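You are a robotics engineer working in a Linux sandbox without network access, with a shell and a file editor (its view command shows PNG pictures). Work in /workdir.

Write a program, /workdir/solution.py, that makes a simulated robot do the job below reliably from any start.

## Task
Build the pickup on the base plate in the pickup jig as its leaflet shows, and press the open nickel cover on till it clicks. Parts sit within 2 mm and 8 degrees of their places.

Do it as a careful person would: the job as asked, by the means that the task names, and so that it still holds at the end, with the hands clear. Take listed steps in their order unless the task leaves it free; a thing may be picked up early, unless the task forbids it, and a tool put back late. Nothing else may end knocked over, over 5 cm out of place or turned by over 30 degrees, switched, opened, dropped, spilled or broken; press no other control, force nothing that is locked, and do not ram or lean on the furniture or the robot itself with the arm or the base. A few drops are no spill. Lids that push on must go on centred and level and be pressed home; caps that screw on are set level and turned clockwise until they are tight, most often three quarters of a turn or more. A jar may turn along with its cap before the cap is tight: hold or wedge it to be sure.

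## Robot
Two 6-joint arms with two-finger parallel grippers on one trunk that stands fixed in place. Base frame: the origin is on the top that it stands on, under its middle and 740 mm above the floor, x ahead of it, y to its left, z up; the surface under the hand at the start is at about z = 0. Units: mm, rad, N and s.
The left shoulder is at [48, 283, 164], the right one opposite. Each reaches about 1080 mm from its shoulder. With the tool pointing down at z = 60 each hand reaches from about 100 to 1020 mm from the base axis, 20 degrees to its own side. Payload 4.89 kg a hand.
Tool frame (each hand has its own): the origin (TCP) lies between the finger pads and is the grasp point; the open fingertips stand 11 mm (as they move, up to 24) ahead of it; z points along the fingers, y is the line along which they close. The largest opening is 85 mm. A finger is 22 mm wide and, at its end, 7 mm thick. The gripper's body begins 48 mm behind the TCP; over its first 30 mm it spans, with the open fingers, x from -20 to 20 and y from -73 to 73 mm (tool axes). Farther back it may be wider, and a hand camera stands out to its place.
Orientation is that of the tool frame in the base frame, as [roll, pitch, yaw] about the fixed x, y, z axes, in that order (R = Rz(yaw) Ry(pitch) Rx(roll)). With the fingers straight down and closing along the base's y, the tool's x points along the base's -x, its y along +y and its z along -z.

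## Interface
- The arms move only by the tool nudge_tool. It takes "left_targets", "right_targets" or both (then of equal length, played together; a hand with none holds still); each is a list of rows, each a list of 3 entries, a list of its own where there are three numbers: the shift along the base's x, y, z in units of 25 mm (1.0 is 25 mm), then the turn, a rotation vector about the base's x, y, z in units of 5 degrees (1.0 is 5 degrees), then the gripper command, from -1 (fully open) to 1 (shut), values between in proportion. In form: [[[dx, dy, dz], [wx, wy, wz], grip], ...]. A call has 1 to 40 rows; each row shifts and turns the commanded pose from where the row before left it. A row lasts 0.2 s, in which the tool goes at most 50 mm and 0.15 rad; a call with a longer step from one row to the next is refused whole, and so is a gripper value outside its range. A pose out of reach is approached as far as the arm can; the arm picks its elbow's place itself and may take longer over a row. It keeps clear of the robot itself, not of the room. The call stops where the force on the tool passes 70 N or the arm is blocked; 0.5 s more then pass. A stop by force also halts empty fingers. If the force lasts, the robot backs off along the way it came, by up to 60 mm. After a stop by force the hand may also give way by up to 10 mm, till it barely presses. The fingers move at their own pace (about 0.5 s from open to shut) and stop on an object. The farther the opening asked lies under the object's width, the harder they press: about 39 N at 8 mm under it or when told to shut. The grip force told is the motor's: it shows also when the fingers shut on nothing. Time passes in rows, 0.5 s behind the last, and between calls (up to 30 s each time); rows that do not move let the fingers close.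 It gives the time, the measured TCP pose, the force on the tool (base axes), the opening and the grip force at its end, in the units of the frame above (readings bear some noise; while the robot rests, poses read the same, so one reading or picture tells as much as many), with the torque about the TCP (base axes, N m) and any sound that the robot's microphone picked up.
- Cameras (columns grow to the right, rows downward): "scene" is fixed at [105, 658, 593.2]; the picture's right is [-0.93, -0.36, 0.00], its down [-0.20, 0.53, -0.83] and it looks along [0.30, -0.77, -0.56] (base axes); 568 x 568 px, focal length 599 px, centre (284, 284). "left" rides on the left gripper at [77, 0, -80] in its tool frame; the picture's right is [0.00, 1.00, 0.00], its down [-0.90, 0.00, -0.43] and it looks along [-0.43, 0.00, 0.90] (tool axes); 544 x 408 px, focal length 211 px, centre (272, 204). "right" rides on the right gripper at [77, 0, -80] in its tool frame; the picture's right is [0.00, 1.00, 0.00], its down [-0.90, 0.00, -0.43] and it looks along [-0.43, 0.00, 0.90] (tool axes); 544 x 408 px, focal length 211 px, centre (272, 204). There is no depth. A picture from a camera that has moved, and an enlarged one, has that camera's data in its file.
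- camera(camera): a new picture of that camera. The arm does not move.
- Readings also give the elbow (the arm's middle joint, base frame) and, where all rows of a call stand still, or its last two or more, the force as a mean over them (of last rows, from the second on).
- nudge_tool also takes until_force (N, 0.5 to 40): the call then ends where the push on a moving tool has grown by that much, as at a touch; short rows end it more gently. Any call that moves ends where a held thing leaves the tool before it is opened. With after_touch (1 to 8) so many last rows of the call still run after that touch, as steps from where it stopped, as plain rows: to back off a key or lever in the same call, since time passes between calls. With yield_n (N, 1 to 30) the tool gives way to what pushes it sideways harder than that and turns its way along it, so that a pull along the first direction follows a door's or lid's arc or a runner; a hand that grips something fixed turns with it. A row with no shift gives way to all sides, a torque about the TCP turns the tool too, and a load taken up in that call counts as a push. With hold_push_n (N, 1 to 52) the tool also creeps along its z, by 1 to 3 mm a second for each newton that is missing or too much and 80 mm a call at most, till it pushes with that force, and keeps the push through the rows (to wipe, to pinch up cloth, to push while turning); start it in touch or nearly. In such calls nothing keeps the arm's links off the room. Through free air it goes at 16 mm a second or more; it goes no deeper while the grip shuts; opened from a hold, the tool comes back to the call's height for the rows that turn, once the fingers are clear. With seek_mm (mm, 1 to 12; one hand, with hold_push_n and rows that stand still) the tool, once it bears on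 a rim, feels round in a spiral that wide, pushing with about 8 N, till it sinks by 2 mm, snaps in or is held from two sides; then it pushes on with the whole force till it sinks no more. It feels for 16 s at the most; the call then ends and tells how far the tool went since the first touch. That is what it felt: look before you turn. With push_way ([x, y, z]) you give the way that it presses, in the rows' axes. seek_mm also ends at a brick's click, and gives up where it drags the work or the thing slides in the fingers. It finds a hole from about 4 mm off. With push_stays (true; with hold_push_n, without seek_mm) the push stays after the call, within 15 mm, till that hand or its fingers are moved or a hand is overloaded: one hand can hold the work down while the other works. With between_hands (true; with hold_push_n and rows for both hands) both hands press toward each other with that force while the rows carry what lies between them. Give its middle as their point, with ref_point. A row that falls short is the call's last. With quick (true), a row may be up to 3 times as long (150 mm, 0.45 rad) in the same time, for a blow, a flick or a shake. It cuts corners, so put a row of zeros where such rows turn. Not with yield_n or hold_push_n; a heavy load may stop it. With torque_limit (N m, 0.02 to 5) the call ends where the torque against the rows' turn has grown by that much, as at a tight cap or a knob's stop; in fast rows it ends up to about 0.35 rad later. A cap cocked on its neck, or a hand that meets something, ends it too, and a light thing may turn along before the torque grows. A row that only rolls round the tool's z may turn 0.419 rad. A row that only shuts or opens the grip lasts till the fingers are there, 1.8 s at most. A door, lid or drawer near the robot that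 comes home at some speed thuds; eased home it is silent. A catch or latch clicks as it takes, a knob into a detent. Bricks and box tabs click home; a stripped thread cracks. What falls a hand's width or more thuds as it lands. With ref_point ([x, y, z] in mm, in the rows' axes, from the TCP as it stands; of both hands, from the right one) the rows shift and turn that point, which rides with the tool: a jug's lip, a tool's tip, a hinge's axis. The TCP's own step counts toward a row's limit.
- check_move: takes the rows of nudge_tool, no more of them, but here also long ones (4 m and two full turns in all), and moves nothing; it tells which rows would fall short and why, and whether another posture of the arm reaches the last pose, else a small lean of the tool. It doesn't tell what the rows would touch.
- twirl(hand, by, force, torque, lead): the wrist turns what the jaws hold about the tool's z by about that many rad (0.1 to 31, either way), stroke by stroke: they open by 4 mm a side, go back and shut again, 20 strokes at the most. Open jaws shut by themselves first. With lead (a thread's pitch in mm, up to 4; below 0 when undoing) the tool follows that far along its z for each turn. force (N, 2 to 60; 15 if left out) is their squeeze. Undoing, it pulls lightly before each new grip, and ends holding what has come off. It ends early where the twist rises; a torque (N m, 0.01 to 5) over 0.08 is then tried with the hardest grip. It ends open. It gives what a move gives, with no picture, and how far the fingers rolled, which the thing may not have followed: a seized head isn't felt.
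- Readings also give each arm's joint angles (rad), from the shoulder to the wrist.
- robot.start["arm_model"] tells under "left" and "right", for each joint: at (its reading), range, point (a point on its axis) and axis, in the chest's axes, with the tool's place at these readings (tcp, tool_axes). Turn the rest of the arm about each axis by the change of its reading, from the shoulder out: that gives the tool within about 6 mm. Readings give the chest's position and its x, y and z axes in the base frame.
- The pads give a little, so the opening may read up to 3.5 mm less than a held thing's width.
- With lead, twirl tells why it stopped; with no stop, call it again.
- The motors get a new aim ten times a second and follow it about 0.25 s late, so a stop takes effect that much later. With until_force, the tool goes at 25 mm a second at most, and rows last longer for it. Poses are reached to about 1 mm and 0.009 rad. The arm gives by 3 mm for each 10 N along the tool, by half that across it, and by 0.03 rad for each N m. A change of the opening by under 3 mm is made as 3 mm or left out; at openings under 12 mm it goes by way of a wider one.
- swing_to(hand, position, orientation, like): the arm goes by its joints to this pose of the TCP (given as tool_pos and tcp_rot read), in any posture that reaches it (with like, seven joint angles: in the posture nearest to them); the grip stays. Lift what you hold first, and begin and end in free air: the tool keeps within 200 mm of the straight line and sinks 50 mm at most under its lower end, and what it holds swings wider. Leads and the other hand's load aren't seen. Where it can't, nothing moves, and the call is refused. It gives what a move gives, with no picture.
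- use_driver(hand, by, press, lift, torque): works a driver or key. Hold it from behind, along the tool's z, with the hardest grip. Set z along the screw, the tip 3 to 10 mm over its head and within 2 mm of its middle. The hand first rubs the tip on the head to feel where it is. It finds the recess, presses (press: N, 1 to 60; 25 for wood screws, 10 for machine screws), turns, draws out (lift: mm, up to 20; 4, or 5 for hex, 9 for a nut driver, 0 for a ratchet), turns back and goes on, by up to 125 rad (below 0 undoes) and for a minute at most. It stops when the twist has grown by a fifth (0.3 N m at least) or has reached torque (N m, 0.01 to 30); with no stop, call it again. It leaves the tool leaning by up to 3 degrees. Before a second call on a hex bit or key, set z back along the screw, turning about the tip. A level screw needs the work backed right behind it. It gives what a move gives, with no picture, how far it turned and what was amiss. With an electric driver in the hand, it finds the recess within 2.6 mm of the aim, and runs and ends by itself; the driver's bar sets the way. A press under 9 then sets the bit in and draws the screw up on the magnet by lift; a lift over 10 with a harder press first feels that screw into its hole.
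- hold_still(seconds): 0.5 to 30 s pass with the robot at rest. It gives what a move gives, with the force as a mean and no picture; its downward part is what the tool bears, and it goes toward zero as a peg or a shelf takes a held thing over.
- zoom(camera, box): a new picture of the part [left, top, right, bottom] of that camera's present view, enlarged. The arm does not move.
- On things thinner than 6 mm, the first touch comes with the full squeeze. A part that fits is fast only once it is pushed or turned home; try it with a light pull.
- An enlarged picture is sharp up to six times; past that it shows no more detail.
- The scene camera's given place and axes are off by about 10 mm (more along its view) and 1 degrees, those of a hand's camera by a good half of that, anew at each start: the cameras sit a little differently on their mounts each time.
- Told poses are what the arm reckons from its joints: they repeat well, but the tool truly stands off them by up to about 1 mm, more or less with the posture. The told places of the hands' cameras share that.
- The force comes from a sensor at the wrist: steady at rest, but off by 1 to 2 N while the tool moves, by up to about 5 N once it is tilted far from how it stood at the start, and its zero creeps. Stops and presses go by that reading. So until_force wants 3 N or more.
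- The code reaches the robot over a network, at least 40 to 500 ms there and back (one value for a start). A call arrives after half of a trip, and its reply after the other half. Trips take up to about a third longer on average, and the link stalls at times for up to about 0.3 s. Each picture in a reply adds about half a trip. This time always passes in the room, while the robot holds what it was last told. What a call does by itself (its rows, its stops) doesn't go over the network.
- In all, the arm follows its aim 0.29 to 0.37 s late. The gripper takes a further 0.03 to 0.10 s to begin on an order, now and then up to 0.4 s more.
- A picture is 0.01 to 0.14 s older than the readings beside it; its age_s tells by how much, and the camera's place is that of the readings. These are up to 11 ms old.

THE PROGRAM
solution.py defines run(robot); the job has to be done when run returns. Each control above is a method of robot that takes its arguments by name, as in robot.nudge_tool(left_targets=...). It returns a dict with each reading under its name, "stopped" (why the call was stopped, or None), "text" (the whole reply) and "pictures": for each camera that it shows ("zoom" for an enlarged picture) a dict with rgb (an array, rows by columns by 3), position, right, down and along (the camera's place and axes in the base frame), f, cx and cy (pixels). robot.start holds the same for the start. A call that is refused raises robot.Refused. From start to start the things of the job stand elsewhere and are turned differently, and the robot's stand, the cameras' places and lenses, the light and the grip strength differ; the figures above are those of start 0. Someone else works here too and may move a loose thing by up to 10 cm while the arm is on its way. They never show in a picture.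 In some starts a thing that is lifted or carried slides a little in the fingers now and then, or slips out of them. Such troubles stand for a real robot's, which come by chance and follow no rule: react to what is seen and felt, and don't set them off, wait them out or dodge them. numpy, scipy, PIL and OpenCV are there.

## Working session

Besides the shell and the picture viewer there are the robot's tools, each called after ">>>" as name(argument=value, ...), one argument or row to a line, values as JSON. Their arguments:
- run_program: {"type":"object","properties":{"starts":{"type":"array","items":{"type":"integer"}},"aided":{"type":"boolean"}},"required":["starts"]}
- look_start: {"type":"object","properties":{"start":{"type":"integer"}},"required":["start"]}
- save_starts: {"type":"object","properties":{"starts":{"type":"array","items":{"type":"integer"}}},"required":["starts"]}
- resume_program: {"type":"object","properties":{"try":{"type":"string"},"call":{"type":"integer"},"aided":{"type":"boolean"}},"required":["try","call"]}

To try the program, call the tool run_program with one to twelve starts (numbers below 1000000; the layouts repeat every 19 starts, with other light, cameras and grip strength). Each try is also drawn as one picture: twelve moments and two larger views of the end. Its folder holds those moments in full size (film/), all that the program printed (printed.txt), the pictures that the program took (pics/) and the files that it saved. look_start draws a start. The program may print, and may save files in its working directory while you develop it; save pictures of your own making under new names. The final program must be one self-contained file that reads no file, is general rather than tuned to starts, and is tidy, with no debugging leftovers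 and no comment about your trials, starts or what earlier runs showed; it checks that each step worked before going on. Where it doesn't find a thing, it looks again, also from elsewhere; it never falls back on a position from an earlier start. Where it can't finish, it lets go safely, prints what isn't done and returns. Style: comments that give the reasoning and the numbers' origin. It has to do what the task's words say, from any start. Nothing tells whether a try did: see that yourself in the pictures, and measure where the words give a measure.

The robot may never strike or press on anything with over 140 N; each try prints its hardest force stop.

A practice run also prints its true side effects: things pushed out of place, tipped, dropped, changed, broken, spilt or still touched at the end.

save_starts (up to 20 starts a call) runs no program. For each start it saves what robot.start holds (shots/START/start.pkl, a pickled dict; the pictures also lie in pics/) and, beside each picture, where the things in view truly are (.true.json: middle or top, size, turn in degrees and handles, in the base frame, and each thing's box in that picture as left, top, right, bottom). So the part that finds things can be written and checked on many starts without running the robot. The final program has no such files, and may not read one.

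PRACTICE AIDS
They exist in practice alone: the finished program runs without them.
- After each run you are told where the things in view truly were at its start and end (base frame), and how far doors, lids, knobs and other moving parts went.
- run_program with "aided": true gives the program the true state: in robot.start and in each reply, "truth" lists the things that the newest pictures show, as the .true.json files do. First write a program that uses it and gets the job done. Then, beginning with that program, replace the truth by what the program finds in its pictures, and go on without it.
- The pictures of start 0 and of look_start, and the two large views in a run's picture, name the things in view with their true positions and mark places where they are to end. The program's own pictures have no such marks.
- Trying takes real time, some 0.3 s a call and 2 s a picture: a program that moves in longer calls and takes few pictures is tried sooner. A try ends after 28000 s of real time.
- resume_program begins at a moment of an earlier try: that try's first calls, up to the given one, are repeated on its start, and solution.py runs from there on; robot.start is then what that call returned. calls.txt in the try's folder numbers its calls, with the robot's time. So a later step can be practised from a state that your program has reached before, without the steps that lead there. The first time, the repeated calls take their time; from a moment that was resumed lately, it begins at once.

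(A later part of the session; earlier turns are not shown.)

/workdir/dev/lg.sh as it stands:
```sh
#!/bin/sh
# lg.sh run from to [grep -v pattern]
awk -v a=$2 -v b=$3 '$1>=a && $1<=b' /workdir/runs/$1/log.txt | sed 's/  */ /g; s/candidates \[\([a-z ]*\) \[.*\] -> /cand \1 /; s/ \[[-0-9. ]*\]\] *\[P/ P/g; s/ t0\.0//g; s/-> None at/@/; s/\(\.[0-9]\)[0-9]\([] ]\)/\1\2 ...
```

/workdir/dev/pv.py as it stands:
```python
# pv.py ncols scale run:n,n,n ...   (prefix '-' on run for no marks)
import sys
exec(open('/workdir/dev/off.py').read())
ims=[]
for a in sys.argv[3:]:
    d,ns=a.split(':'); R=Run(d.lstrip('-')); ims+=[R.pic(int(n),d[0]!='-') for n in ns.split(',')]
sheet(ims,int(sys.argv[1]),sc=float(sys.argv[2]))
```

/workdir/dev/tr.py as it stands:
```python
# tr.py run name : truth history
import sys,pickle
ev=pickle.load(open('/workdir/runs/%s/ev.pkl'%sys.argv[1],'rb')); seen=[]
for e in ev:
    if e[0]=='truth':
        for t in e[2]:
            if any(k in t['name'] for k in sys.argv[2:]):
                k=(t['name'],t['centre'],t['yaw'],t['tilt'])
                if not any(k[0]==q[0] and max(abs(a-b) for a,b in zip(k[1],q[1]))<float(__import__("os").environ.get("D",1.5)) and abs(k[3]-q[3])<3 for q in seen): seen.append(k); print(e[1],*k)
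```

>>> run_program(
  starts=[55,56,57,59,61,62,65,66,67,68,71,77],
  aided=true,
)

```text
start 55: the program ran to its end; ended at 630 s after 473 calls; force stops 0; side effects: none; picture: runs/036_start55/film.png
truly, at the start (base frame, mm): bar magnet middle [260.0, 104.0, 16.0], turned -90.0 degrees; maple spacer middle [229.0, 100.0, 16.0], turned -89.0 degrees; maple spacer middle [312.0, 100.0, 16.0], turned -90.0 degrees; cream slug coil middle [382.0, 25.0, 6.0], turned 91.0 degrees; black screw coil middle [397.0, -122.0, 6.0], turned -66.0 degrees; pole slug middle [264.0, 46.0, 7.0], turned -127.0 degrees; pole slug middle [221.0, -14.0, 7.0], turned -160.0 degrees; pole slug middle [410.0, -57.0, 7.0], turned -130.0 degrees; pole slug middle [419.0, -35.0, 7.0], turned 166.0 degrees; pole slug middle [327.0, -141.0, 7.0], turned -28.0 degrees; open nickel cover middle [144.0, 23.0, 9.0], turned 62.0 degrees; pickup leaflet middle [568.0, -47.0, 133.0], turned -88.0 degrees; tuner leaflet middle [579.0, 560.0, 133.0], turned -90.0 degrees; brass tuner washer middle [350.0, 290.0, 15.0], turned -90.0 degrees; brass tuner washer middle [350.0, 330.0, 15.0], turned -90.0 degrees; white bone nut middle [415.0, 425.0, 5.0], turned -90.0 degrees
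truly, at the end (base frame, mm): bar magnet middle [286.0, -52.0, 28.0], turned -90.0 degrees; maple spacer middle [298.0, -50.0, 28.0], turned -90.0 degrees; maple spacer middle [273.0, -50.0, 28.0], turned -89.0 degrees; cream slug coil middle [277.0, -51.0, 35.0], turned 90.0 degrees; black screw coil middle [295.0, -52.0, 35.0], turned -90.0 degrees; pole slug middle [277.0, -75.0, 38.0], turned -125.0 degrees; pole slug middle [276.0, -26.0, 38.0], turned -139.0 degrees; pole slug middle [277.0, -66.0, 38.0], turned -163.0 degrees; pole slug middle [277.0, -35.0, 38.0], turned -131.0 degrees; pole slug middle [276.0, -46.0, 38.0], turned 165.0 degrees; pole slug middle [277.0, -56.0, 38.0], turned -15.0 degrees; open nickel cover middle [285.0, -51.0, 35.0], turned 90.0 degrees; pickup base plate middle [291.0, -64.0, 24.0], turned -90.0 degrees; pickup leaflet middle [568.0, -47.0, 133.0], turned -88.0 degrees; ukulele tuner middle [269.0, 268.0, 21.0], turned -90.0 degrees; tuner nut middle [200.0, 268.0, 3.0], turned -90.0 degrees
 calls 473 t 630.1 retries 0

start 56: the program ran to its end; ended at 652 s after 498 calls; force stops 0; side effects: none; picture: runs/036_start56/film.png
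truly, at the start (base frame, mm): bar magnet middle [327.0, 47.0, 16.0], turned -79.0 degrees; maple spacer middle [279.0, 52.0, 16.0], turned -89.0 degrees; maple spacer middle [362.0, 50.0, 16.0], turned -90.0 degrees; cream slug coil middle [478.0, -16.0, 6.0], turned -151.0 degrees; black screw coil middle [241.0, -98.0, 6.0], turned 21.0 degrees; pole slug middle [419.0, -103.0, 7.0], turned 160.0 degrees; open nickel cover middle [488.0, -145.0, 9.0], turned -78.0 degrees; white bone nut middle [465.0, 375.0, 5.0], turned -90.0 degrees; pickup leaflet middle [629.0, -100.0, 133.0], turned -90.0 degrees; resonator leaflet middle [629.0, -700.0, 133.0], turned -90.0 degrees; tuner leaflet middle [629.0, 510.0, 133.0], turned -90.0 degrees; cracked bridge middle [355.0, -450.0, 8.0], turned -90.0 degrees; brass thumb screw middle [320.0, -547.0, 62.0], turned -90.0 degrees; ukulele tuner middle [319.0, 218.0, 21.0], turned -90.0 degrees; ukulele tuner middle [319.0, 268.0, 21.0], turned -90.0 degrees; ukulele tuner middle [319.0, 318.0, 21.0], turned -90.0 degrees
truly, at the end (base frame, mm): bar magnet middle [336.0, -100.0, 28.0], turned -90.0 degrees; maple spacer middle [348.0, -99.0, 28.0], turned -89.0 degrees; maple spacer middle [324.0, -101.0, 28.0], turned -88.0 degrees; cream slug coil middle [326.0, -101.0, 35.0], turned -89.0 degrees; black screw coil middle [344.0, -101.0, 35.0], turned 90.0 degrees; pole slug middle [327.0, -106.0, 38.0], turned 106.0 degrees; pole slug middle [326.0, -86.0, 38.0], turned 164.0 degrees; pole slug middle [326.0, -95.0, 38.0], turned -74.0 degrees; pole slug middle [326.0, -76.0, 38.0], turned 18.0 degrees; pole slug middle [327.0, -116.0, 38.0], turned 106.0 degrees; pole slug middle [327.0, -126.0, 38.0], turned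 -135.0 degrees; open nickel cover middle [336.0, -100.0, 35.0], turned -88.0 degrees; pickup base plate middle [341.0, -113.0, 24.0], turned -90.0 degrees; pickup leaflet middle [629.0, -100.0, 133.0], turned -90.0 degrees; ukulele tuner middle [319.0, 218.0, 21.0], turned -90.0 degrees; cracked bridge middle [355.0, -450.0, 8.0], turned -90.0 degrees
 calls 498 t 651.6 retries 0

start 57: the program ran to its end; ended at 795 s after 588 calls; force stops 0; side effects: none; picture: runs/036_start57/film.png
truly, at the start (base frame, mm): bar magnet middle [306.0, 158.0, 16.0], turned -92.0 degrees; maple spacer middle [278.0, 150.0, 16.0], turned -90.0 degrees; maple spacer middle [362.0, 150.0, 16.0], turned -90.0 degrees; cream slug coil middle [454.0, -200.0, 6.0], turned -1.0 degrees; black screw coil middle [205.0, -15.0, 6.0], turned -102.0 degrees; pole slug middle [250.0, 25.0, 7.0], turned -124.0 degrees; pole slug middle [307.0, 235.0, 7.0], turned 97.0 degrees; pole slug middle [268.0, -35.0, 7.0], turned 145.0 degrees; pole slug middle [506.0, -127.0, 7.0], turned -170.0 degrees; pole slug middle [439.0, -125.0, 7.0], turned 94.0 degrees; open nickel cover middle [457.0, -32.0, 9.0], turned 16.0 degrees; pickup leaflet middle [629.0, 0.0, 133.0], turned -90.0 degrees; brass tuner washer middle [400.0, 340.0, 15.0], turned -90.0 degrees; brass tuner washer middle [400.0, 380.0, 15.0], turned -90.0 degrees; brass tuner washer middle [400.0, 420.0, 15.0], turned -90.0 degrees; ukulele tuner middle [319.0, 318.0, 21.0], turned -90.0 degrees
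truly, at the end (base frame, mm): bar magnet middle [336.0, -1.0, 28.0], turned 90.0 degrees; maple spacer middle [323.0, -2.0, 28.0], turned 88.0 degrees; maple spacer middle [348.0, -2.0, 28.0], turned -90.0 degrees; cream slug coil middle [327.0, -2.0, 35.0], turned -90.0 degrees; black screw coil middle [345.0, -2.0, 35.0], turned -90.0 degrees; pole slug middle [327.0, -6.0, 38.0], turned -68.0 degrees; pole slug middle [327.0, 14.0, 38.0], turned 97.0 degrees; pole slug middle [327.0, 24.0, 38.0], turned 144.0 degrees; pole slug middle [327.0, -26.0, 38.0], turned 47.0 degrees; pole slug middle [327.0, 4.0, 38.0], turned -157.0 degrees; pole slug middle [326.0, -17.0, 38.0], turned 96.0 degrees; open nickel cover middle [335.0, -1.0, 35.0], turned 90.0 degrees; pickup base plate middle [341.0, -14.0, 24.0], turned -90.0 degrees; pickup leaflet middle [629.0, 0.0, 133.0], turned -90.0 degrees; ukulele tuner middle [319.0, 318.0, 21.0], turned -90.0 degrees; tuner nut middle [250.0, 318.0, 3.0], turned -90.0 degrees
 calls 588 t 794.9 retries 2

start 59: the program ran to its end; ended at 642 s after 490 calls; force stops 0; side effects: none; picture: runs/036_start59/film.png
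truly, at the start (base frame, mm): bar magnet middle [327.0, 156.0, 16.0], turned -91.0 degrees; maple spacer middle [282.0, 151.0, 16.0], turned -91.0 degrees; maple spacer middle [362.0, 150.0, 16.0], turned -90.0 degrees; cream slug coil middle [200.0, -128.0, 6.0], turned 24.0 degrees; black screw coil middle [178.0, -225.0, 6.0], turned -91.0 degrees; pole slug middle [455.0, 105.0, 7.0], turned 155.0 degrees; open nickel cover middle [460.0, -135.0, 9.0], turned 89.0 degrees; tuner leaflet middle [629.0, 610.0, 133.0], turned -90.0 degrees; white bone nut middle [465.0, 475.0, 5.0], turned -90.0 degrees; pickup leaflet middle [614.0, 61.0, 133.0], turned -86.0 degrees; brass tuner washer middle [400.0, 420.0, 15.0], turned -90.0 degrees; cracked bridge middle [355.0, -350.0, 8.0], turned -90.0 degrees; brass tuner washer middle [400.0, 460.0, 15.0], turned -90.0 degrees; brass thumb screw middle [320.0, -447.0, 62.0], turned -90.0 degrees; pickup base plate middle [341.0, -13.0, 24.0], turned -90.0 degrees; resonator leaflet middle [629.0, -600.0, 133.0], turned -90.0 degrees
truly, at the end (base frame, mm): bar magnet middle [336.0, 1.0, 28.0], turned 90.0 degrees; maple spacer middle [348.0, 0.0, 28.0], turned -91.0 degrees; maple spacer middle [323.0, 0.0, 28.0], turned -90.0 degrees; cream slug coil middle [326.0, 2.0, 35.0], turned 91.0 degrees; black screw coil middle [345.0, 1.0, 35.0], turned -90.0 degrees; pole slug middle [326.0, 6.0, 38.0], turned 13.0 degrees; pole slug middle [326.0, -14.0, 38.0], turned 25.0 degrees; pole slug middle [326.0, -4.0, 38.0], turned -71.0 degrees; pole slug middle [326.0, 26.0, 38.0], turned 156.0 degrees; pole slug middle [327.0, -24.0, 38.0], turned 105.0 degrees; pole slug middle [326.0, 17.0, 38.0], turned 36.0 degrees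; open nickel cover middle [335.0, 1.0, 35.0], turned 91.0 degrees; pickup base plate middle [341.0, -12.0, 24.0], turned -90.0 degrees; pickup leaflet middle [614.0, 61.0, 133.0], turned -86.0 degrees; ukulele tuner middle [319.0, 318.0, 21.0], turned -90.0 degrees; tuner nut middle [250.0, 318.0, 3.0], turned -90.0 degrees
 calls 490 t 642.4 retries 0

start 61: the program ran to its end; ended at 1090 s after 698 calls; force stops 0; side effects: none; picture: runs/036_start61/film.png
truly, at the start (base frame, mm): bar magnet middle [320.0, 250.0, 16.0], turned -90.0 degrees; maple spacer middle [278.0, 250.0, 16.0], turned -90.0 degrees; maple spacer middle [360.0, 249.0, 16.0], turned -86.0 degrees; cream slug coil middle [414.0, -42.0, 6.0], turned -130.0 degrees; black screw coil middle [208.0, -7.0, 6.0], turned 85.0 degrees; pole slug middle [379.0, 184.0, 7.0], turned -162.0 degrees; pole slug middle [229.0, 125.0, 7.0], turned -128.0 degrees; pole slug middle [432.0, 11.0, 7.0], turned -99.0 degrees; pole slug middle [259.0, 142.0, 7.0], turned 130.0 degrees; open nickel cover middle [451.0, 147.0, 9.0], turned 107.0 degrees; pickup leaflet middle [623.0, 120.0, 133.0], turned -91.0 degrees; resonator leaflet middle [629.0, -500.0, 133.0], turned -90.0 degrees; brass tuner washer middle [400.0, 440.0, 15.0], turned -90.0 degrees; brass tuner washer middle [400.0, 480.0, 15.0], turned -90.0 degrees; brass tuner washer middle [400.0, 520.0, 15.0], turned -90.0 degrees; brass thumb screw middle [320.0, -347.0, 62.0], turned -90.0 degrees
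truly, at the end (base frame, mm): bar magnet middle [336.0, 100.0, 28.0], turned -90.0 degrees; maple spacer middle [348.0, 99.0, 28.0], turned -91.0 degrees; maple spacer middle [324.0, 100.0, 28.0], turned -90.0 degrees; cream slug coil middle [326.0, 99.0, 35.0], turned -90.0 degrees; black screw coil middle [345.0, 99.0, 35.0], turned 90.0 degrees; pole slug middle [326.0, 94.0, 38.0], turned -177.0 degrees; pole slug middle [326.0, 114.0, 38.0], turned 76.0 degrees; pole slug middle [326.0, 73.0, 38.0], turned -141.0 degrees; pole slug middle [327.0, 83.0, 38.0], turned -104.0 degrees; pole slug middle [326.0, 103.0, 38.0], turned -178.0 degrees; pole slug middle [326.0, 124.0, 38.0], turned 137.0 degrees; open nickel cover middle [335.0, 99.0, 35.0], turned 90.0 degrees; pickup base plate middle [341.0, 86.0, 24.0], turned -90.0 degrees; pickup leaflet middle [623.0, 120.0, 133.0], turned -91.0 degrees; ukulele tuner middle [319.0, 418.0, 21.0], turned -90.0 degrees; tuner nut middle [250.0, 418.0, 3.0], turned -90.0 degrees
 calls 698 t 1090.2 retries 2

start 62: the program ran to its end; ended at 2052 s after 1421 calls; force stops 0; side effects: none; picture: runs/036_start62/film.png
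truly, at the start (base frame, mm): bar magnet middle [315.0, 45.0, 16.0], turned -91.0 degrees; maple spacer middle [278.0, 50.0, 16.0], turned -90.0 degrees; maple spacer middle [354.0, 52.0, 16.0], turned -89.0 degrees; cream slug coil middle [191.0, -1.0, 6.0], turned -165.0 degrees; black screw coil middle [175.0, -70.0, 6.0], turned -73.0 degrees; open nickel cover middle [434.0, -197.0, 9.0], turned 46.0 degrees; pickup leaflet middle [623.0, 20.0, 133.0], turned -91.0 degrees; brass tuner washer middle [400.0, 240.0, 15.0], turned -90.0 degrees; brass tuner washer middle [400.0, 280.0, 15.0], turned -90.0 degrees; brass tuner washer middle [400.0, 320.0, 15.0], turned -90.0 degrees; ukulele tuner middle [319.0, 218.0, 21.0], turned -90.0 degrees; white bone nut middle [465.0, 375.0, 5.0], turned -90.0 degrees; brass tuner washer middle [400.0, 360.0, 15.0], turned -90.0 degrees; ukulele tuner middle [319.0, 268.0, 21.0], turned -90.0 degrees; cracked bridge middle [355.0, -450.0, 8.0], turned -90.0 degrees; pickup base plate middle [341.0, -113.0, 24.0], turned -90.0 degrees
truly, at the end (base frame, mm): bar magnet middle [336.0, -102.0, 28.0], turned 90.0 degrees; maple spacer middle [323.0, -101.0, 28.0], turned -90.0 degrees; maple spacer middle [348.0, -101.0, 28.0], turned -90.0 degrees; cream slug coil middle [327.0, -101.0, 35.0], turned -90.0 degrees; black screw coil middle [344.0, -101.0, 35.0], turned -90.0 degrees; pole slug middle [326.0, -75.0, 38.0], turned -95.0 degrees; pole slug middle [326.0, -125.0, 38.0], turned -135.0 degrees; pole slug middle [327.0, -86.0, 38.0], turned 55.0 degrees; pole slug middle [327.0, -115.0, 38.0], turned -157.0 degrees; pole slug middle [327.0, -96.0, 38.0], turned 74.0 degrees; pole slug middle [327.0, -105.0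, 38.0], turned 166.0 degrees; open nickel cover middle [335.0, -101.0, 35.0], turned 90.0 degrees; pickup base plate middle [341.0, -114.0, 24.0], turned -90.0 degrees; pickup leaflet middle [623.0, 20.0, 133.0], turned -91.0 degrees; ukulele tuner middle [319.0, 218.0, 21.0], turned -90.0 degrees; tuner nut middle [250.0, 218.0, 3.0], turned -90.0 degrees
 calls 1421 t 2051.7 retries 27

start 65: the program ran to its end; ended at 1308 s after 900 calls; force stops 0; side effects: none; picture: runs/036_start65/film.png
truly, at the start (base frame, mm): bar magnet middle [307.0, 52.0, 16.0], turned -90.0 degrees; maple spacer middle [278.0, 50.0, 16.0], turned -90.0 degrees; maple spacer middle [362.0, 50.0, 16.0], turned -90.0 degrees; cream slug coil middle [460.0, -30.0, 6.0], turned 147.0 degrees; black screw coil middle [473.0, -241.0, 6.0], turned -133.0 degrees; pole slug middle [390.0, -199.0, 7.0], turned 69.0 degrees; open nickel cover middle [446.0, -112.0, 9.0], turned 67.0 degrees; pickup leaflet middle [629.0, -100.0, 133.0], turned -90.0 degrees; brass tuner washer middle [400.0, 240.0, 15.0], turned -90.0 degrees; brass tuner washer middle [400.0, 280.0, 15.0], turned -90.0 degrees; brass tuner washer middle [400.0, 320.0, 15.0], turned -90.0 degrees; ukulele tuner middle [319.0, 218.0, 21.0], turned -90.0 degrees; white bone nut middle [465.0, 375.0, 5.0], turned -90.0 degrees; brass tuner washer middle [400.0, 360.0, 15.0], turned -90.0 degrees; ukulele tuner middle [319.0, 268.0, 21.0], turned -90.0 degrees; resonator leaflet middle [629.0, -700.0, 133.0], turned -90.0 degrees
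truly, at the end (base frame, mm): bar magnet middle [336.0, -101.0, 28.0], turned -90.0 degrees; maple spacer middle [348.0, -101.0, 28.0], turned -90.0 degrees; maple spacer middle [323.0, -102.0, 28.0], turned -90.0 degrees; cream slug coil middle [326.0, -100.0, 35.0], turned 89.0 degrees; black screw coil middle [345.0, -101.0, 35.0], turned -90.0 degrees; pole slug middle [327.0, -75.0, 38.0], turned 105.0 degrees; pole slug middle [326.0, -115.0, 38.0], turned 107.0 degrees; pole slug middle [326.0, -85.0, 38.0], turned 16.0 degrees; pole slug middle [326.0, -105.0, 38.0], turned 66.0 degrees; pole slug middle [327.0, -96.0, 38.0], turned 119.0 degrees; pole slug middle [326.0, -125.0, 38.0], turned 78.0 degrees; open nickel cover middle [335.0, -101.0, 35.0], turned 90.0 degrees; pickup base plate middle [341.0, -114.0, 24.0], turned -90.0 degrees; pickup leaflet middle [629.0, -100.0, 133.0], turned -90.0 degrees; ukulele tuner middle [319.0, 218.0, 21.0], turned -90.0 degrees; tuner nut middle [250.0, 218.0, 3.0], turned -90.0 degrees
 calls 900 t 1308.2 retries 0

start 66: the program ran to its end; ended at 894 s after 686 calls; force stops 0; side effects: none; picture: runs/036_start66/film.png
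truly, at the start (base frame, mm): bar magnet middle [270.0, 200.0, 16.0], turned -90.0 degrees; maple spacer middle [228.0, 200.0, 16.0], turned -90.0 degrees; maple spacer middle [312.0, 200.0, 16.0], turned -90.0 degrees; cream slug coil middle [97.0, 78.0, 6.0], turned 132.0 degrees; black screw coil middle [392.0, 205.0, 6.0], turned 176.0 degrees; pole slug middle [449.0, 222.0, 7.0], turned -137.0 degrees; open nickel cover middle [293.0, 310.0, 9.0], turned -8.0 degrees; pickup leaflet middle [579.0, 50.0, 133.0], turned -90.0 degrees; tuner leaflet middle [579.0, 660.0, 133.0], turned -90.0 degrees; white bone nut middle [415.0, 525.0, 5.0], turned -90.0 degrees; pickup base plate middle [291.0, 37.0, 24.0], turned -90.0 degrees; cracked bridge middle [305.0, -300.0, 8.0], turned -90.0 degrees
truly, at the end (base frame, mm): bar magnet middle [286.0, 51.0, 28.0], turned 90.0 degrees; maple spacer middle [299.0, 51.0, 28.0], turned -91.0 degrees; maple spacer middle [272.0, 50.0, 28.0], turned -90.0 degrees; cream slug coil middle [276.0, 51.0, 35.0], turned 90.0 degrees; black screw coil middle [295.0, 51.0, 35.0], turned 90.0 degrees; pole slug middle [276.0, 45.0, 38.0], turned -13.0 degrees; pole slug middle [276.0, 25.0, 38.0], turned -125.0 degrees; pole slug middle [276.0, 75.0, 38.0], turned -54.0 degrees; pole slug middle [277.0, 36.0, 38.0], turned -133.0 degrees; pole slug middle [276.0, 56.0, 38.0], turned 161.0 degrees; pole slug middle [277.0, 66.0, 38.0], turned -164.0 degrees; open nickel cover middle [286.0, 51.0, 35.0], turned -90.0 degrees; pickup base plate middle [291.0, 38.0, 24.0], turned -90.0 degrees; pickup leaflet middle [579.0, 50.0, 133.0], turned -90.0 degrees; ukulele tuner middle [269.0, 368.0, 21.0], turned -90.0 degrees; tuner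 nut middle [200.0, 368.0, 3.0], turned -90.0 degrees
 calls 686 t 894.5 retries 2

start 67: the program ran to its end; ended at 711 s after 544 calls; force stops 0; side effects: none; picture: runs/036_start67/film.png
truly, at the start (base frame, mm): bar magnet middle [307.0, 144.0, 16.0], turned -84.0 degrees; maple spacer middle [278.0, 150.0, 16.0], turned -90.0 degrees; maple spacer middle [362.0, 150.0, 16.0], turned -90.0 degrees; cream slug coil middle [251.0, 2.0, 6.0], turned 109.0 degrees; black screw coil middle [460.0, 198.0, 6.0], turned 129.0 degrees; open nickel cover middle [170.0, -212.0, 9.0], turned -35.0 degrees; pickup leaflet middle [613.0, -21.0, 133.0], turned -90.0 degrees; brass tuner washer middle [400.0, 340.0, 15.0], turned -90.0 degrees; brass tuner washer middle [400.0, 380.0, 15.0], turned -90.0 degrees; brass tuner washer middle [400.0, 420.0, 15.0], turned -90.0 degrees; ukulele tuner middle [319.0, 318.0, 21.0], turned -90.0 degrees; cracked bridge middle [355.0, -350.0, 8.0], turned -90.0 degrees; ukulele tuner middle [319.0, 368.0, 21.0], turned -90.0 degrees; brass tuner washer middle [400.0, 460.0, 15.0], turned -90.0 degrees; brass thumb screw middle [320.0, -447.0, 62.0], turned -90.0 degrees; white bone nut middle [465.0, 475.0, 5.0], turned -90.0 degrees
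truly, at the end (base frame, mm): bar magnet middle [335.0, 0.0, 28.0], turned -90.0 degrees; maple spacer middle [322.0, 1.0, 28.0], turned 91.0 degrees; maple spacer middle [348.0, 1.0, 28.0], turned -90.0 degrees; cream slug coil middle [325.0, 0.0, 35.0], turned 90.0 degrees; black screw coil middle [343.0, 1.0, 35.0], turned 89.0 degrees; pole slug middle [325.0, 15.0, 38.0], turned -155.0 degrees; pole slug middle [325.0, 25.0, 38.0], turned 104.0 degrees; pole slug middle [325.0, -5.0, 38.0], turned -136.0 degrees; pole slug middle [325.0, -25.0, 38.0], turned 141.0 degrees; pole slug middle [325.0, -15.0, 38.0], turned 90.0 degrees; pole slug middle [325.0, 5.0, 38.0], turned 15.0 degrees; open nickel cover middle [335.0, 1.0, 35.0], turned -90.0 degrees; pickup base plate middle [340.0, -12.0, 24.0], turned -90.0 degrees; pickup leaflet middle [613.0, -21.0, 133.0], turned -90.0 degrees; ukulele tuner middle [319.0, 318.0, 21.0], turned -90.0 degrees; tuner nut middle [250.0, 318.0, 3.0], turned -90.0 degrees
 calls 544 t 710.8 retries 0

start 68: the program ran to its end; ended at 728 s after 496 calls; force stops 0; side effects: none; picture: runs/036_start68/film.png
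truly, at the start (base frame, mm): bar magnet middle [313.0, 156.0, 16.0], turned -87.0 degrees; maple spacer middle [278.0, 150.0, 16.0], turned -90.0 degrees; maple spacer middle [362.0, 150.0, 16.0], turned -90.0 degrees; cream slug coil middle [503.0, 1.0, 6.0], turned 92.0 degrees; black screw coil middle [214.0, -184.0, 6.0], turned -157.0 degrees; pole slug middle [397.0, -135.0, 7.0], turned 82.0 degrees; pole slug middle [445.0, -75.0, 7.0], turned -87.0 degrees; pole slug middle [405.0, -69.0, 7.0], turned -49.0 degrees; open nickel cover middle [234.0, 20.0, 9.0], turned 80.0 degrees; pickup leaflet middle [629.0, 0.0, 133.0], turned -90.0 degrees; brass tuner washer middle [400.0, 340.0, 15.0], turned -90.0 degrees; brass tuner washer middle [400.0, 380.0, 15.0], turned -90.0 degrees; ukulele tuner middle [319.0, 318.0, 21.0], turned -90.0 degrees; brass tuner washer middle [400.0, 420.0, 15.0], turned -90.0 degrees; ukulele tuner middle [319.0, 368.0, 21.0], turned -90.0 degrees; brass tuner washer middle [400.0, 460.0, 15.0], turned -90.0 degrees
truly, at the end (base frame, mm): bar magnet middle [335.0, 0.0, 28.0], turned -90.0 degrees; maple spacer middle [348.0, 0.0, 28.0], turned -90.0 degrees; maple spacer middle [323.0, 0.0, 28.0], turned -89.0 degrees; cream slug coil middle [326.0, 0.0, 35.0], turned 90.0 degrees; black screw coil middle [345.0, 0.0, 35.0], turned -90.0 degrees; pole slug middle [326.0, 5.0, 38.0], turned 57.0 degrees; pole slug middle [326.0, -25.0, 38.0], turned 75.0 degrees; pole slug middle [326.0, -5.0, 38.0], turned -81.0 degrees; pole slug middle [326.0, 25.0, 38.0], turned -15.0 degrees; pole slug middle [326.0, 15.0, 38.0], turned 127.0 degrees; pole slug middle [326.0, -15.0, 38.0], turned -48.0 degrees; open nickel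 cover middle [335.0, 0.0, 35.0], turned 91.0 degrees; pickup base plate middle [341.0, -13.0, 24.0], turned -90.0 degrees; pickup leaflet middle [629.0, 0.0, 133.0], turned -90.0 degrees; ukulele tuner middle [319.0, 318.0, 21.0], turned -90.0 degrees; tuner nut middle [250.0, 318.0, 3.0], turned -90.0 degrees
 calls 496 t 727.5 retries 0

start 71: the program ran to its end; ended at 934 s after 503 calls; force stops 0; side effects: none; picture: runs/036_start71/film.png
truly, at the start (base frame, mm): bar magnet middle [313.0, 152.0, 16.0], turned -79.0 degrees; maple spacer middle [278.0, 150.0, 16.0], turned -90.0 degrees; maple spacer middle [362.0, 150.0, 16.0], turned -90.0 degrees; cream slug coil middle [251.0, -110.0, 6.0], turned 62.0 degrees; black screw coil middle [185.0, 97.0, 6.0], turned -173.0 degrees; pole slug middle [403.0, -213.0, 7.0], turned -161.0 degrees; open nickel cover middle [473.0, -242.0, 9.0], turned -76.0 degrees; pickup leaflet middle [613.0, 88.0, 133.0], turned -85.0 degrees; resonator leaflet middle [629.0, -600.0, 133.0], turned -90.0 degrees; brass thumb screw middle [320.0, -447.0, 62.0], turned -90.0 degrees; cover plate middle [320.0, -520.0, 66.0], turned -90.0 degrees; cracked bridge middle [355.0, -350.0, 8.0], turned -90.0 degrees; pickup base plate middle [341.0, -13.0, 24.0], turned -90.0 degrees; resonator ukulele middle [320.0, -677.0, 39.0], turned -90.0 degrees; brass tuner washer middle [400.0, 340.0, 15.0], turned -90.0 degrees; brass tuner washer middle [400.0, 380.0, 15.0], turned -90.0 degrees
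truly, at the end (base frame, mm): bar magnet middle [335.0, 1.0, 28.0], turned -92.0 degrees; maple spacer middle [346.0, 0.0, 28.0], turned -90.0 degrees; maple spacer middle [323.0, 1.0, 28.0], turned -93.0 degrees; cream slug coil middle [326.0, 1.0, 35.0], turned 89.0 degrees; black screw coil middle [344.0, 1.0, 35.0], turned -91.0 degrees; pole slug middle [325.0, -24.0, 38.0], turned 134.0 degrees; pole slug middle [326.0, 26.0, 38.0], turned -106.0 degrees; pole slug middle [326.0, 6.0, 38.0], turned 74.0 degrees; pole slug middle [325.0, -14.0, 38.0], turned 106.0 degrees; pole slug middle [326.0, -4.0, 38.0], turned -144.0 degrees; pole slug middle [326.0, 16.0, 38.0], turned 14.0 degrees; open nickel cover middle [335.0, 1.0, 35.0], turned -90.0 degrees; pickup base plate middle [340.0, -12.0, 24.0], turned -90.0 degrees; pickup leaflet middle [613.0, 88.0, 133.0], turned -85.0 degrees; ukulele tuner middle [319.0, 318.0, 21.0], turned -90.0 degrees; tuner nut middle [250.0, 318.0, 3.0], turned -90.0 degrees
 calls 503 t 934.1 retries 0

start 77: the program ran to its end; ended at 881 s after 630 calls; force stops 0; side effects: none; picture: runs/036_start77/film.png
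truly, at the start (base frame, mm): bar magnet middle [329.0, 648.0, 16.0], turned -97.0 degrees; maple spacer middle [278.0, 650.0, 16.0], turned -90.0 degrees; maple spacer middle [362.0, 650.0, 16.0], turned -90.0 degrees; cream slug coil middle [296.0, 742.0, 6.0], turned -109.0 degrees; black screw coil middle [236.0, 492.0, 6.0], turned 24.0 degrees; open nickel cover middle [401.0, 746.0, 9.0], turned -169.0 degrees; brass thumb screw middle [320.0, 53.0, 62.0], turned -90.0 degrees; cover plate middle [320.0, -20.0, 66.0], turned -90.0 degrees; tuner nut middle [250.0, 968.0, 3.0], turned -90.0 degrees; tuner nut middle [250.0, 868.0, 3.0], turned -90.0 degrees; ukulele tuner middle [319.0, 918.0, 21.0], turned -90.0 degrees; ukulele tuner middle [319.0, 968.0, 21.0], turned -90.0 degrees; ukulele tuner middle [319.0, 868.0, 21.0], turned -90.0 degrees; resonator leaflet middle [629.0, -100.0, 133.0], turned -90.0 degrees; cracked bridge middle [355.0, 150.0, 8.0], turned -90.0 degrees; tuner nut middle [250.0, 818.0, 3.0], turned -90.0 degrees
truly, at the end (base frame, mm): bar magnet middle [336.0, 501.0, 28.0], turned 90.0 degrees; maple spacer middle [348.0, 500.0, 28.0], turned -90.0 degrees; maple spacer middle [322.0, 501.0, 28.0], turned -89.0 degrees; cream slug coil middle [326.0, 501.0, 35.0], turned -90.0 degrees; black screw coil middle [344.0, 501.0, 35.0], turned 90.0 degrees; pole slug middle [326.0, 506.0, 38.0], turned -158.0 degrees; pole slug middle [326.0, 486.0, 38.0], turned 112.0 degrees; pole slug middle [326.0, 516.0, 38.0], turned 149.0 degrees; pole slug middle [326.0, 496.0, 38.0], turned 177.0 degrees; pole slug middle [326.0, 526.0, 38.0], turned -42.0 degrees; pole slug middle [326.0, 476.0, 38.0], turned 167.0 degrees; open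 nickel cover middle [336.0, 501.0, 35.0], turned -90.0 degrees; pickup base plate middle [341.0, 488.0, 24.0], turned -90.0 degrees; pickup leaflet middle [621.0, 516.0, 133.0], turned -89.0 degrees; ukulele tuner middle [319.0, 818.0, 21.0], turned -90.0 degrees; tuner nut middle [250.0, 818.0, 3.0], turned -90.0 degrees
 calls 630 t 880.5 retries 0
```

```bash
cd /workdir; python dev/sm.py 036 1700; grep -c "snap" runs/036*/log.txt | tr '\n' ' '
```

```text
036_start55:  || : 473 END t=630  ;
036_start56:  || : 498 END t=651  ;
036_start57:  || magnet: 78 check_holdF; 78 park; 89 seatedF; || creamcoil(-9,0): 244 X put 'part slipped out of fingers'); 249 seatedF; 269 X put 'part slipped out of fingers'); 274 seatedF; || : 588 END t=794  ;
036_start59:  || : 490 END t=642  ;
036_start61:  || slug(-25): 259 X grasp 'part slipped out of fingers'); 265 seatedF; || : 698 END t=1090  ;
036_start62:  || magnet: 85 pressF; || spacer(12.6,0): 150 X put 'part slipped out of fingers'); 155 seatedF; 169 turn tipped spacer P(327.8 -100.4 31.1 y0.6 t8.5; 211 seatedF; || blackcoil(9,0): 268 seatedF(spacer(-12.6, 0)); 268 park; 279 seatedF(spacer(-12.6, 0)); || spacer(-12.6,0): 317 turn tipped spacer P(321.4 -20.7 8.2 y43.6 t0.0; 341 X grasp 'tipped spacer is no longer there'); 341 X take 'tipped spacer is no longer there'); 346 seatedF; 356 turn tipped spacer P(321.5 -20.4 8.2 y43.6 t0.0; 380 X grasp 'tipped spacer is no longer there'); 380 X take 'tipped spacer is no longer there'); 385 seatedF; 395 turn tipped spacer P(321.7 -20.4 8.2 y43.7 t0.0; 419 X grasp 'tipped spacer is no longer there'); 419 X take 'tipped spacer is no longer there'); 424 seatedF; 434 turn tipped spacer P(321.4 -20.6 8.2 y43.6 t0.0; 458 X grasp 'tipped spacer is no longer there'); 458 X take 'tipped spacer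 is no longer there'); 463 seatedF; 473 turn tipped spacer P(321.6 -20.4 8.2 y43.7 t0.0; 497 X grasp 'tipped spacer is no longer there'); 497 X take 'tipped spacer is no longer there'); 502 seatedF; 512 turn tipped spacer P(321.6 -20.4 8.2 y43.7 t0.0; 536 X grasp 'tipped spacer is no longer there'); 536 X take 'tipped spacer is no longer there'); 541 seatedF; 551 turn tipped spacer P(321.7 -20.6 8.2 y43.7 t0.0; 575 X grasp 'tipped spacer is no longer there'); 575 X take 'tipped spacer is no longer there'); 580 seatedF; 590 turn tipped spacer P(321.8 -20.5 8.2 y43.7 t0.0; 614 X grasp 'tipped spacer is no longer there'); 614 X take 'tipped spacer is no longer there'); 619 seatedF; 629 turn tipped spacer P(321.6 -20.8 11.9 y43.7 t2.7; 690 seatedF; 696 turn tipped spacer P(172.6 -120.5 8.2 y-79.4 t0.0;
036_start65:  || slug(15): 397 turn tumbled slug P(310.6 -21.4 2.8 y-2.9 t0.0; 438 seatedF; 448 turn tumbled slug P(187.8 10.1 2.8 y4.9 t0.0; 469 seatedF; || slug(25): 749 turn tumbled slug P(373.9 1.8 5.7 y-2.6 t43.9; 790 seatedF; 804 turn tumbled slug P(187.2 9.2 2.8 y6.4 t0.0; 825 seatedF; || : 900 END t=1308  ;
036_start66:  || magnet: 78 check_holdF; 78 park; 89 seatedF; || blackcoil(9,0): 205 X grasp 'black coil is no longer there'); 205 X take 'black coil is no longer there'); 211 seatedF; || slug(-25): 318 check_holdF; 318 park; 329 seatedF; || slug(-5): 411 check_holdF; 411 park; 422 seatedF; 443 check_holdF; 443 park; 454 seatedF; || slug(25): 600 check_holdF; 600 park; 611 seatedF; || : 686 END t=894  ;
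036_start67:  || : 544 END t=710  ;
036_start68:  || : 496 END t=727  ;
036_start71:  || : 503 END t=934  ;
036_start77:  || magnet: 93 seatedF; 110 park; 122 seatedF; || blackcoil(9,0): 241 park; 253 seatedF; || slug(-15): 389 park; 401 seatedF; || slug(25): 543 park; 555 seatedF; || : 630 END t=880  ;
runs/036_start55/log.txt:1 runs/036_start56/log.txt:1 runs/036_start57/log.txt:1 runs/036_start59/log.txt:1 runs/036_start61/log.txt:1 runs/036_start62/log.txt:1 runs/036_start65/log.txt:1 runs/036_start66/log.txt:1 runs/036_start67/log.txt:1 runs/036_start68/log.txt:1 runs/036_start71/log.txt:1 runs/036_start77/log.txt:1 
```

```bash
cd /workdir; python dev/sm.py 036_start62 5000 | cut -c1650-; dev/lg.sh 036_start62 140 215 "free_spot\|cand\|match plate"; python dev/tr.py 036_start62 spacer | head -60
```

```text
 seatedF; 696 turn tipped spacer P(172.6 -120.5 8.2 y-79.4 t0.0; 717 seatedF; 753 seatedF(black coil(9, 0)); || slug(-25): 858 X put 'part slipped out of fingers'); 863 seatedF; 883 X put 'part slipped out of fingers'); 888 seatedF; || slug(25): 1276 turn tumbled slug P(260.5 -144.0 2.7 y-26.8 t0.0; 1317 seatedF; 1327 turn tumbled slug P(175.8 -100.3 2.7 y11.9 t0.0; 1348 seatedF; || : 1421 END t=2051  ;
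 140 open_to [63.0] @ [288.8 50.3 94.8] F [0.2 -0.3 -0.1] w 63.2 q 0.0 
 141 match spacer d[0.0 0.0 0.0] s0.9 fit P(278.2 50.3 18.2 y-0.1 s1.00)
 142 lower [[288.2 50.3 47.2]] -> -0.5 at [288.5 50.0 46.7] F [0.0 -0.4 -0.4] w 63.2 q 0.1 
 143 match spacer d[0.3 -0.3 0.0] s0.9 fit P(278.4 50.1 18.2 y-0.1 s0.90)
 145 lower [[288.4 50.0 33.8]] -> 0.5 at [288.7 49.9 34.4] F [-0.3 0.1 0.4] w 63.2 q 0.1 
 146 open_to [49.5] @ [288.7 49.8 34.3] F [-0.2 0.3 0.4] w 53.9 q 18.9 
 147 take -> G(0,0,10)
 147 > put [spacer(12.6, 0)] t=228
 150 !! None stopped in row 6 (left hand): the held thing left the tool; the commanded pose is now the measured one
 150 X put Lost('the part slipped out of the fingers')
 151 open_to [57.3] @ [375.3 -80.2 95.4] F [-0.1 -0.1 -0.5] w 57.1 q 0.1 
 155 match spacer d[-2.4 -1.8 0.0] s0.36
 155 seated [spacer(12.6, 0) V155] -> False
 155 > attempt [spacer(12.6, 0)] t=237
 161 confirm [spacer P(321.2 -101.1 18.2 y-0.0 s0.89) [369.5 -82.3 353.1]] -> None m0.8 P(322.6 -100.3 30.5 y-0.1 t3.7 s0.83)
 165 confirm [tipped spacer P(321.2 -20.1 8.2 y44.0 s0.89) [369.5 -82.3 353.1]] -> None m0.7 P(321.7 -20.5 6.1 y43.6 t0.5 s0.58)
 169 confirm [tipped spacer P(328.2 -98.1 38.2 y-0.0 s0.82) [369.5 -82.3 353.1]] -> [tipped spacer P(327.8 -100.4 31.1 y0.6 t8.5 s0.66) V167 False] m0.7 P(327.8 -100.4 31.1 y0.6 t8.5 s0.66)
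 169 > turn_over [[tipped spacer P(327.8 -100.4 31.1 y0.6 t8.5 s0.66) V167 False]] t=254
 169 > survey [] t=254
 188 !! left hand would fall short: row 6, 7 (row 6: the arm would meet the other arm; short by 33.0 mm and 0.1 rad; no clear posture reaches the last pose from here; it does with the tool t
 190 > grasp [G(0,0,-12) P(327.8 -100.4 31.1 y0.6 t8.5 s0.66)] t=275
 193 open_to [63.0] @ [315.4 -101.0 95.0] F [-0.5 -0.2 0.1] w 63.2 q 0.1 
 194 match tipped spacer d[-0.3 2.7 0.0] s0.6 fit P(327.2 -98.1 31.1 y0.6 t8.5 s0.41)
 195 lower [[314.7 -98.2 60.1]] -> -0.3 at [314.5 -98.3 59.8] F [-0.3 -0.4 -0.1] w 63.2 q 0.1 
 196 match tipped spacer d[-3.9 -1.5 0.0] s0.5 fit P(323.3 -99.8 31.1 y-1.2 t8.5 s0.50)
 198 lower [[310.8 -99.6 42.1]] -> 1.7 at [311.2 -99.8 43.9] F [0.1 -0.1 0.6] w 63.5 q 0.6 STOP
 199 open_to [44.0] @ [311.3 -100.1 46.1] F [-0.7 1.0 5.1] w 53.9 q 34.2 
 200 take -> G(0,0,-12)
 200 > set_down [[165.3 -160.6 0.2] R(y-81.7) 8.0] t=292
 204 lower [[165.3 -160.6 40.0]] -> 0.8 at [165.9 -160.7 40.9] F [-0.1 0.6 0.0] w 53.9 q 33.6 
 205 lower [[165.3 -160.6 18.0] 3.0 0.8] -> 2.3 at [166.0 -160.9 20.4] F [-0.6 0.3 0.2] w 53.9 q 33.6 STOP
 206 open_to [61.9] @ [165.9 -160.9 20.4] F [-0.5 0.3 -0.4] w 62.1 q 0.1 
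 211 match spacer d[-2.4 1.2 0.0] s0.37
 211 seated [spacer(12.6, 0) V211] -> False
 211 > attempt [spacer(12.6, 0)] t=316
1 maple spacer [278.0, 50.0, 16.0] -90.0 0
1 maple spacer [354.0, 52.0, 16.0] -89.0 0
114 maple spacer [354.0, 52.0, 25.0] -89.0 1
115 maple spacer [354.0, 52.0, 78.0] -89.0 1
117 maple spacer [352.0, -100.0, 78.0] -90.0 1
119 maple spacer [352.0, -100.0, 55.0] -90.0 1
122 maple spacer [322.0, -100.0, 47.0] -90.0 1
123 maple spacer [322.0, -100.0, 41.0] -90.0 1
126 maple spacer [322.0, -100.0, 30.0] -90.0 1
127 maple spacer [322.0, -101.0, 28.0] -90.0 0
147 maple spacer [278.0, 50.0, 25.0] -90.0 1
148 maple spacer [278.0, 50.0, 78.0] -90.0 1
150 maple spacer [321.0, -22.0, 10.0] -46.0 79
200 maple spacer [322.0, -101.0, 34.0] -90.0 0
201 maple spacer [322.0, -101.0, 78.0] -90.0 0
203 maple spacer [167.0, -171.0, 77.0] -171.0 0
204 maple spacer [167.0, -171.0, 23.0] -171.0 0
205 maple spacer [167.0, -172.0, 2.0] -171.0 0
228 maple spacer [166.0, -172.0, 10.0] -171.0 0
231 maple spacer [379.0, -100.0, 77.0] -90.0 0
233 maple spacer [378.0, -101.0, 56.0] -90.0 0
236 maple spacer [348.0, -101.0, 47.0] -90.0 0
237 maple spacer [348.0, -101.0, 41.0] -90.0 0
238 maple spacer [348.0, -101.0, 28.0] -90.0 0
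678 maple spacer [321.0, -21.0, 11.0] -46.0 90
679 maple spacer [321.0, -21.0, 18.0] -46.0 90
680 maple spacer [321.0, -21.0, 77.0] -46.0 90
682 maple spacer [173.0, -121.0, 77.0] -169.0 90
683 maple spacer [173.0, -121.0, 27.0] -169.0 89
684 maple spacer [173.0, -121.0, 10.0] -169.0 89
685 maple spacer [172.0, -121.0, 4.0] -169.0 90
706 maple spacer [171.0, -120.0, 11.0] -169.0 90
707 maple spacer [171.0, -120.0, 81.0] -169.0 90
709 maple spacer [178.0, -134.0, 83.0] -169.0 176
710 maple spacer [179.0, -134.0, 31.0] -169.0 176
711 maple spacer [179.0, -135.0, 11.0] -169.0 176
712 maple spacer [178.0, -132.0, 2.0] -169.0 180
734 maple spacer [177.0, -133.0, 10.0] -169.0 179
735 maple spacer [177.0, -132.0, 77.0] -169.0 179
737 maple spacer [353.0, -101.0, 77.0] -90.0 179
739 maple spacer [353.0, -101.0, 55.0] -89.0 180
742 maple spacer [322.0, -102.0, 48.0] -89.0 180
743 maple spacer [322.0, -102.0, 42.0] -89.0 180
747 maple spacer [322.0, -101.0, 29.0] -89.0 178
```

```bash
cd /workdir; cat dev/reconf.py; grep "confirm \[tipped spacer" runs/036_start62/log.txt | sed 's/  */ /g; s/\] \[[-0-9. ]*\]\]//' | cut -c1-220 | head -12; python dev/pv.py 4 0.7 036_start62:163,165,167,169,315,317,341,194
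```

```text
exec(open('/workdir/dev/off.py').read()); exec(open('/workdir/dev/job.py').read())
import re
from multiprocessing import Pool
def one(d):
    res=[]
    R=Run(d); j=Job.__new__(Job); st=[e for e in R.ev if e[0]=='state'][-1][2]; j.wood=np.array(st['wood']); j.plate=Pose(st['plate'][0],np.eye(3)); j.bench=j.plate.pos[2]-26; j.to_do=list(STEPS); j.coil=j.plate
    class H: base=np.array([60,-420.])
    j.hand=H; global fit; f0=fit; F=[]
    def fit(v,*a): r=f0(v,*a); (len(v)==2 and F.append(r)); return r
    for l in R.log:
        m=re.match(r' *(\d+) +confirm \[(.*?) P\((\S+) (\S+) (\S+) y(\S+) t(\S+) s\S+ \[(\S+) (\S+) (\S+)\]\]',l)
        if not m or int(m[1])>1100 or 'None m0.'in l and float(l.split('None m')[1][:4])<.45: continue
        n=int(m[1]); k=m[2]; g=[float(x) for x in m.groups()[2:]]; vs=[R.view(n-2),R.view(n)]; it=iter(vs); j.overlook=lambda *a: next(it); F.clear()
        r=j.confirm(k,Pose(g[:3],about_z(g[3])),np.array(g[5:])); p=F[0]
        if k=='slug' and abs(p.pos[0]-325)<2 and p.pos[2]>40: continue
        res.append(((k,'-> None' not in l),p.score,'%d%s z%.1f t%d'%(100*p.score,'+' if r else '',p.pos[2],np.degrees(np.arccos(min(1,p.axes[2,2]))))))
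    return res
res={}
with Pool(2) as P:
  for r in P.map(one,sys.argv[1:]):
    for k,*v in r: res.setdefault(k,[]).append(v)
for k,v in sorted(res.items()): print(k,len(v),' | '.join(x[1] for x in sorted(v)[::-1][:(22 if k[1] else 9)]))
 165 confirm [tipped spacer P(321.20 -20.10 8.28 y44.0 t0.0 s0.89) [369.56 -82.30 353.13]] -> None m0.76 P(321.76 -20.57 6.18 y43.6 t0.5 s0.58)
 169 confirm [tipped spacer P(328.20 -98.10 38.28 y-0.0 t0.0 s0.82) [369.56 -82.30 353.13]] -> [tipped spacer P(327.88 -100.41 31.12 y0.6 t8.5 s0.66) V167 False] m0.78 P(327.88 -100.41 31.12 y0.6 t8.5 s0.66)
 289 confirm [tipped spacer P(427.20 -179.60 38.28 y-44.0 t0.0 s0.80) [434.21 -92.03 352.72]] -> None m0.73 P(428.35 -183.81 17.70 y-44.1 t2.2 s0.74)
 293 confirm [tipped spacer P(388.20 21.40 38.28 y-0.0 t0.0 s0.75) [434.21 -92.03 352.72]] -> None m0.50 P(384.58 33.61 21.01 y-0.1 t0.3 s0.42)
 305 confirm [tipped spacer P(452.20 -94.60 38.28 y-40.0 t0.0 s0.69) [434.21 -92.03 352.72]] -> None m0.57 P(453.51 -96.95 16.69 y-41.0 t1.1 s0.58)
 309 confirm [tipped spacer P(377.20 -62.60 8.28 y-0.0 t0.0 s0.69) [434.21 -92.03 352.72]] -> None m0.53 P(376.37 -63.51 10.90 y-0.3 t0.5 s0.44)
 317 confirm [tipped spacer P(322.38 -20.68 8.28 y44.0 t0.0 s0.89) [303.63 -70.31 352.47]] -> [tipped spacer P(321.49 -20.71 8.28 y43.6 t0.0 s1.00) V315 True] m0.79 P(321.62 -20.85 9.83 y43.6 t1.5 s0.69)
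 356 confirm [tipped spacer P(320.50 -19.90 8.28 y44.0 t0.0 s0.91) [322.06 -29.09 352.73]] -> [tipped spacer P(321.52 -20.48 8.28 y43.6 t0.0 s1.00) V354 True] m0.84 P(321.50 -20.45 8.51 y43.7 t0.6 s0.75)
 395 confirm [tipped spacer P(320.60 -20.10 8.28 y44.0 t0.0 s0.92) [321.77 -28.99 352.93]] -> [tipped spacer P(321.76 -20.49 8.28 y43.7 t0.0 s1.00) V393 True] m0.78 P(321.78 -20.52 9.24 y43.7 t0.5 s0.67)
 434 confirm [tipped spacer P(320.80 -20.30 8.28 y44.0 t0.0 s0.92) [322.26 -28.10 352.63]] -> [tipped spacer P(321.49 -20.62 8.28 y43.6 t0.0 s1.00) V432 True] m0.82 P(321.54 -20.68 8.92 y43.6 t1.7 s0.67)
 473 confirm [tipped spacer P(321.40 -20.20 8.28 y44.0 t0.0 s0.91) [321.64 -29.70 353.03]] -> [tipped spacer P(321.60 -20.49 8.28 y43.7 t0.0 s1.00) V471 True] m0.83 P(321.32 -20.23 10.65 y43.6 t3.6 s0.70)
 512 confirm [tipped spacer P(320.60 -20.30 8.28 y44.0 t0.0 s0.92) [321.66 -28.09 352.73]] -> [tipped spacer P(321.65 -20.42 8.28 y43.7 t0.0 s1.00) V510 True] m0.79 P(321.72 -20.50 8.85 y43.7 t2.0 s0.67)
```

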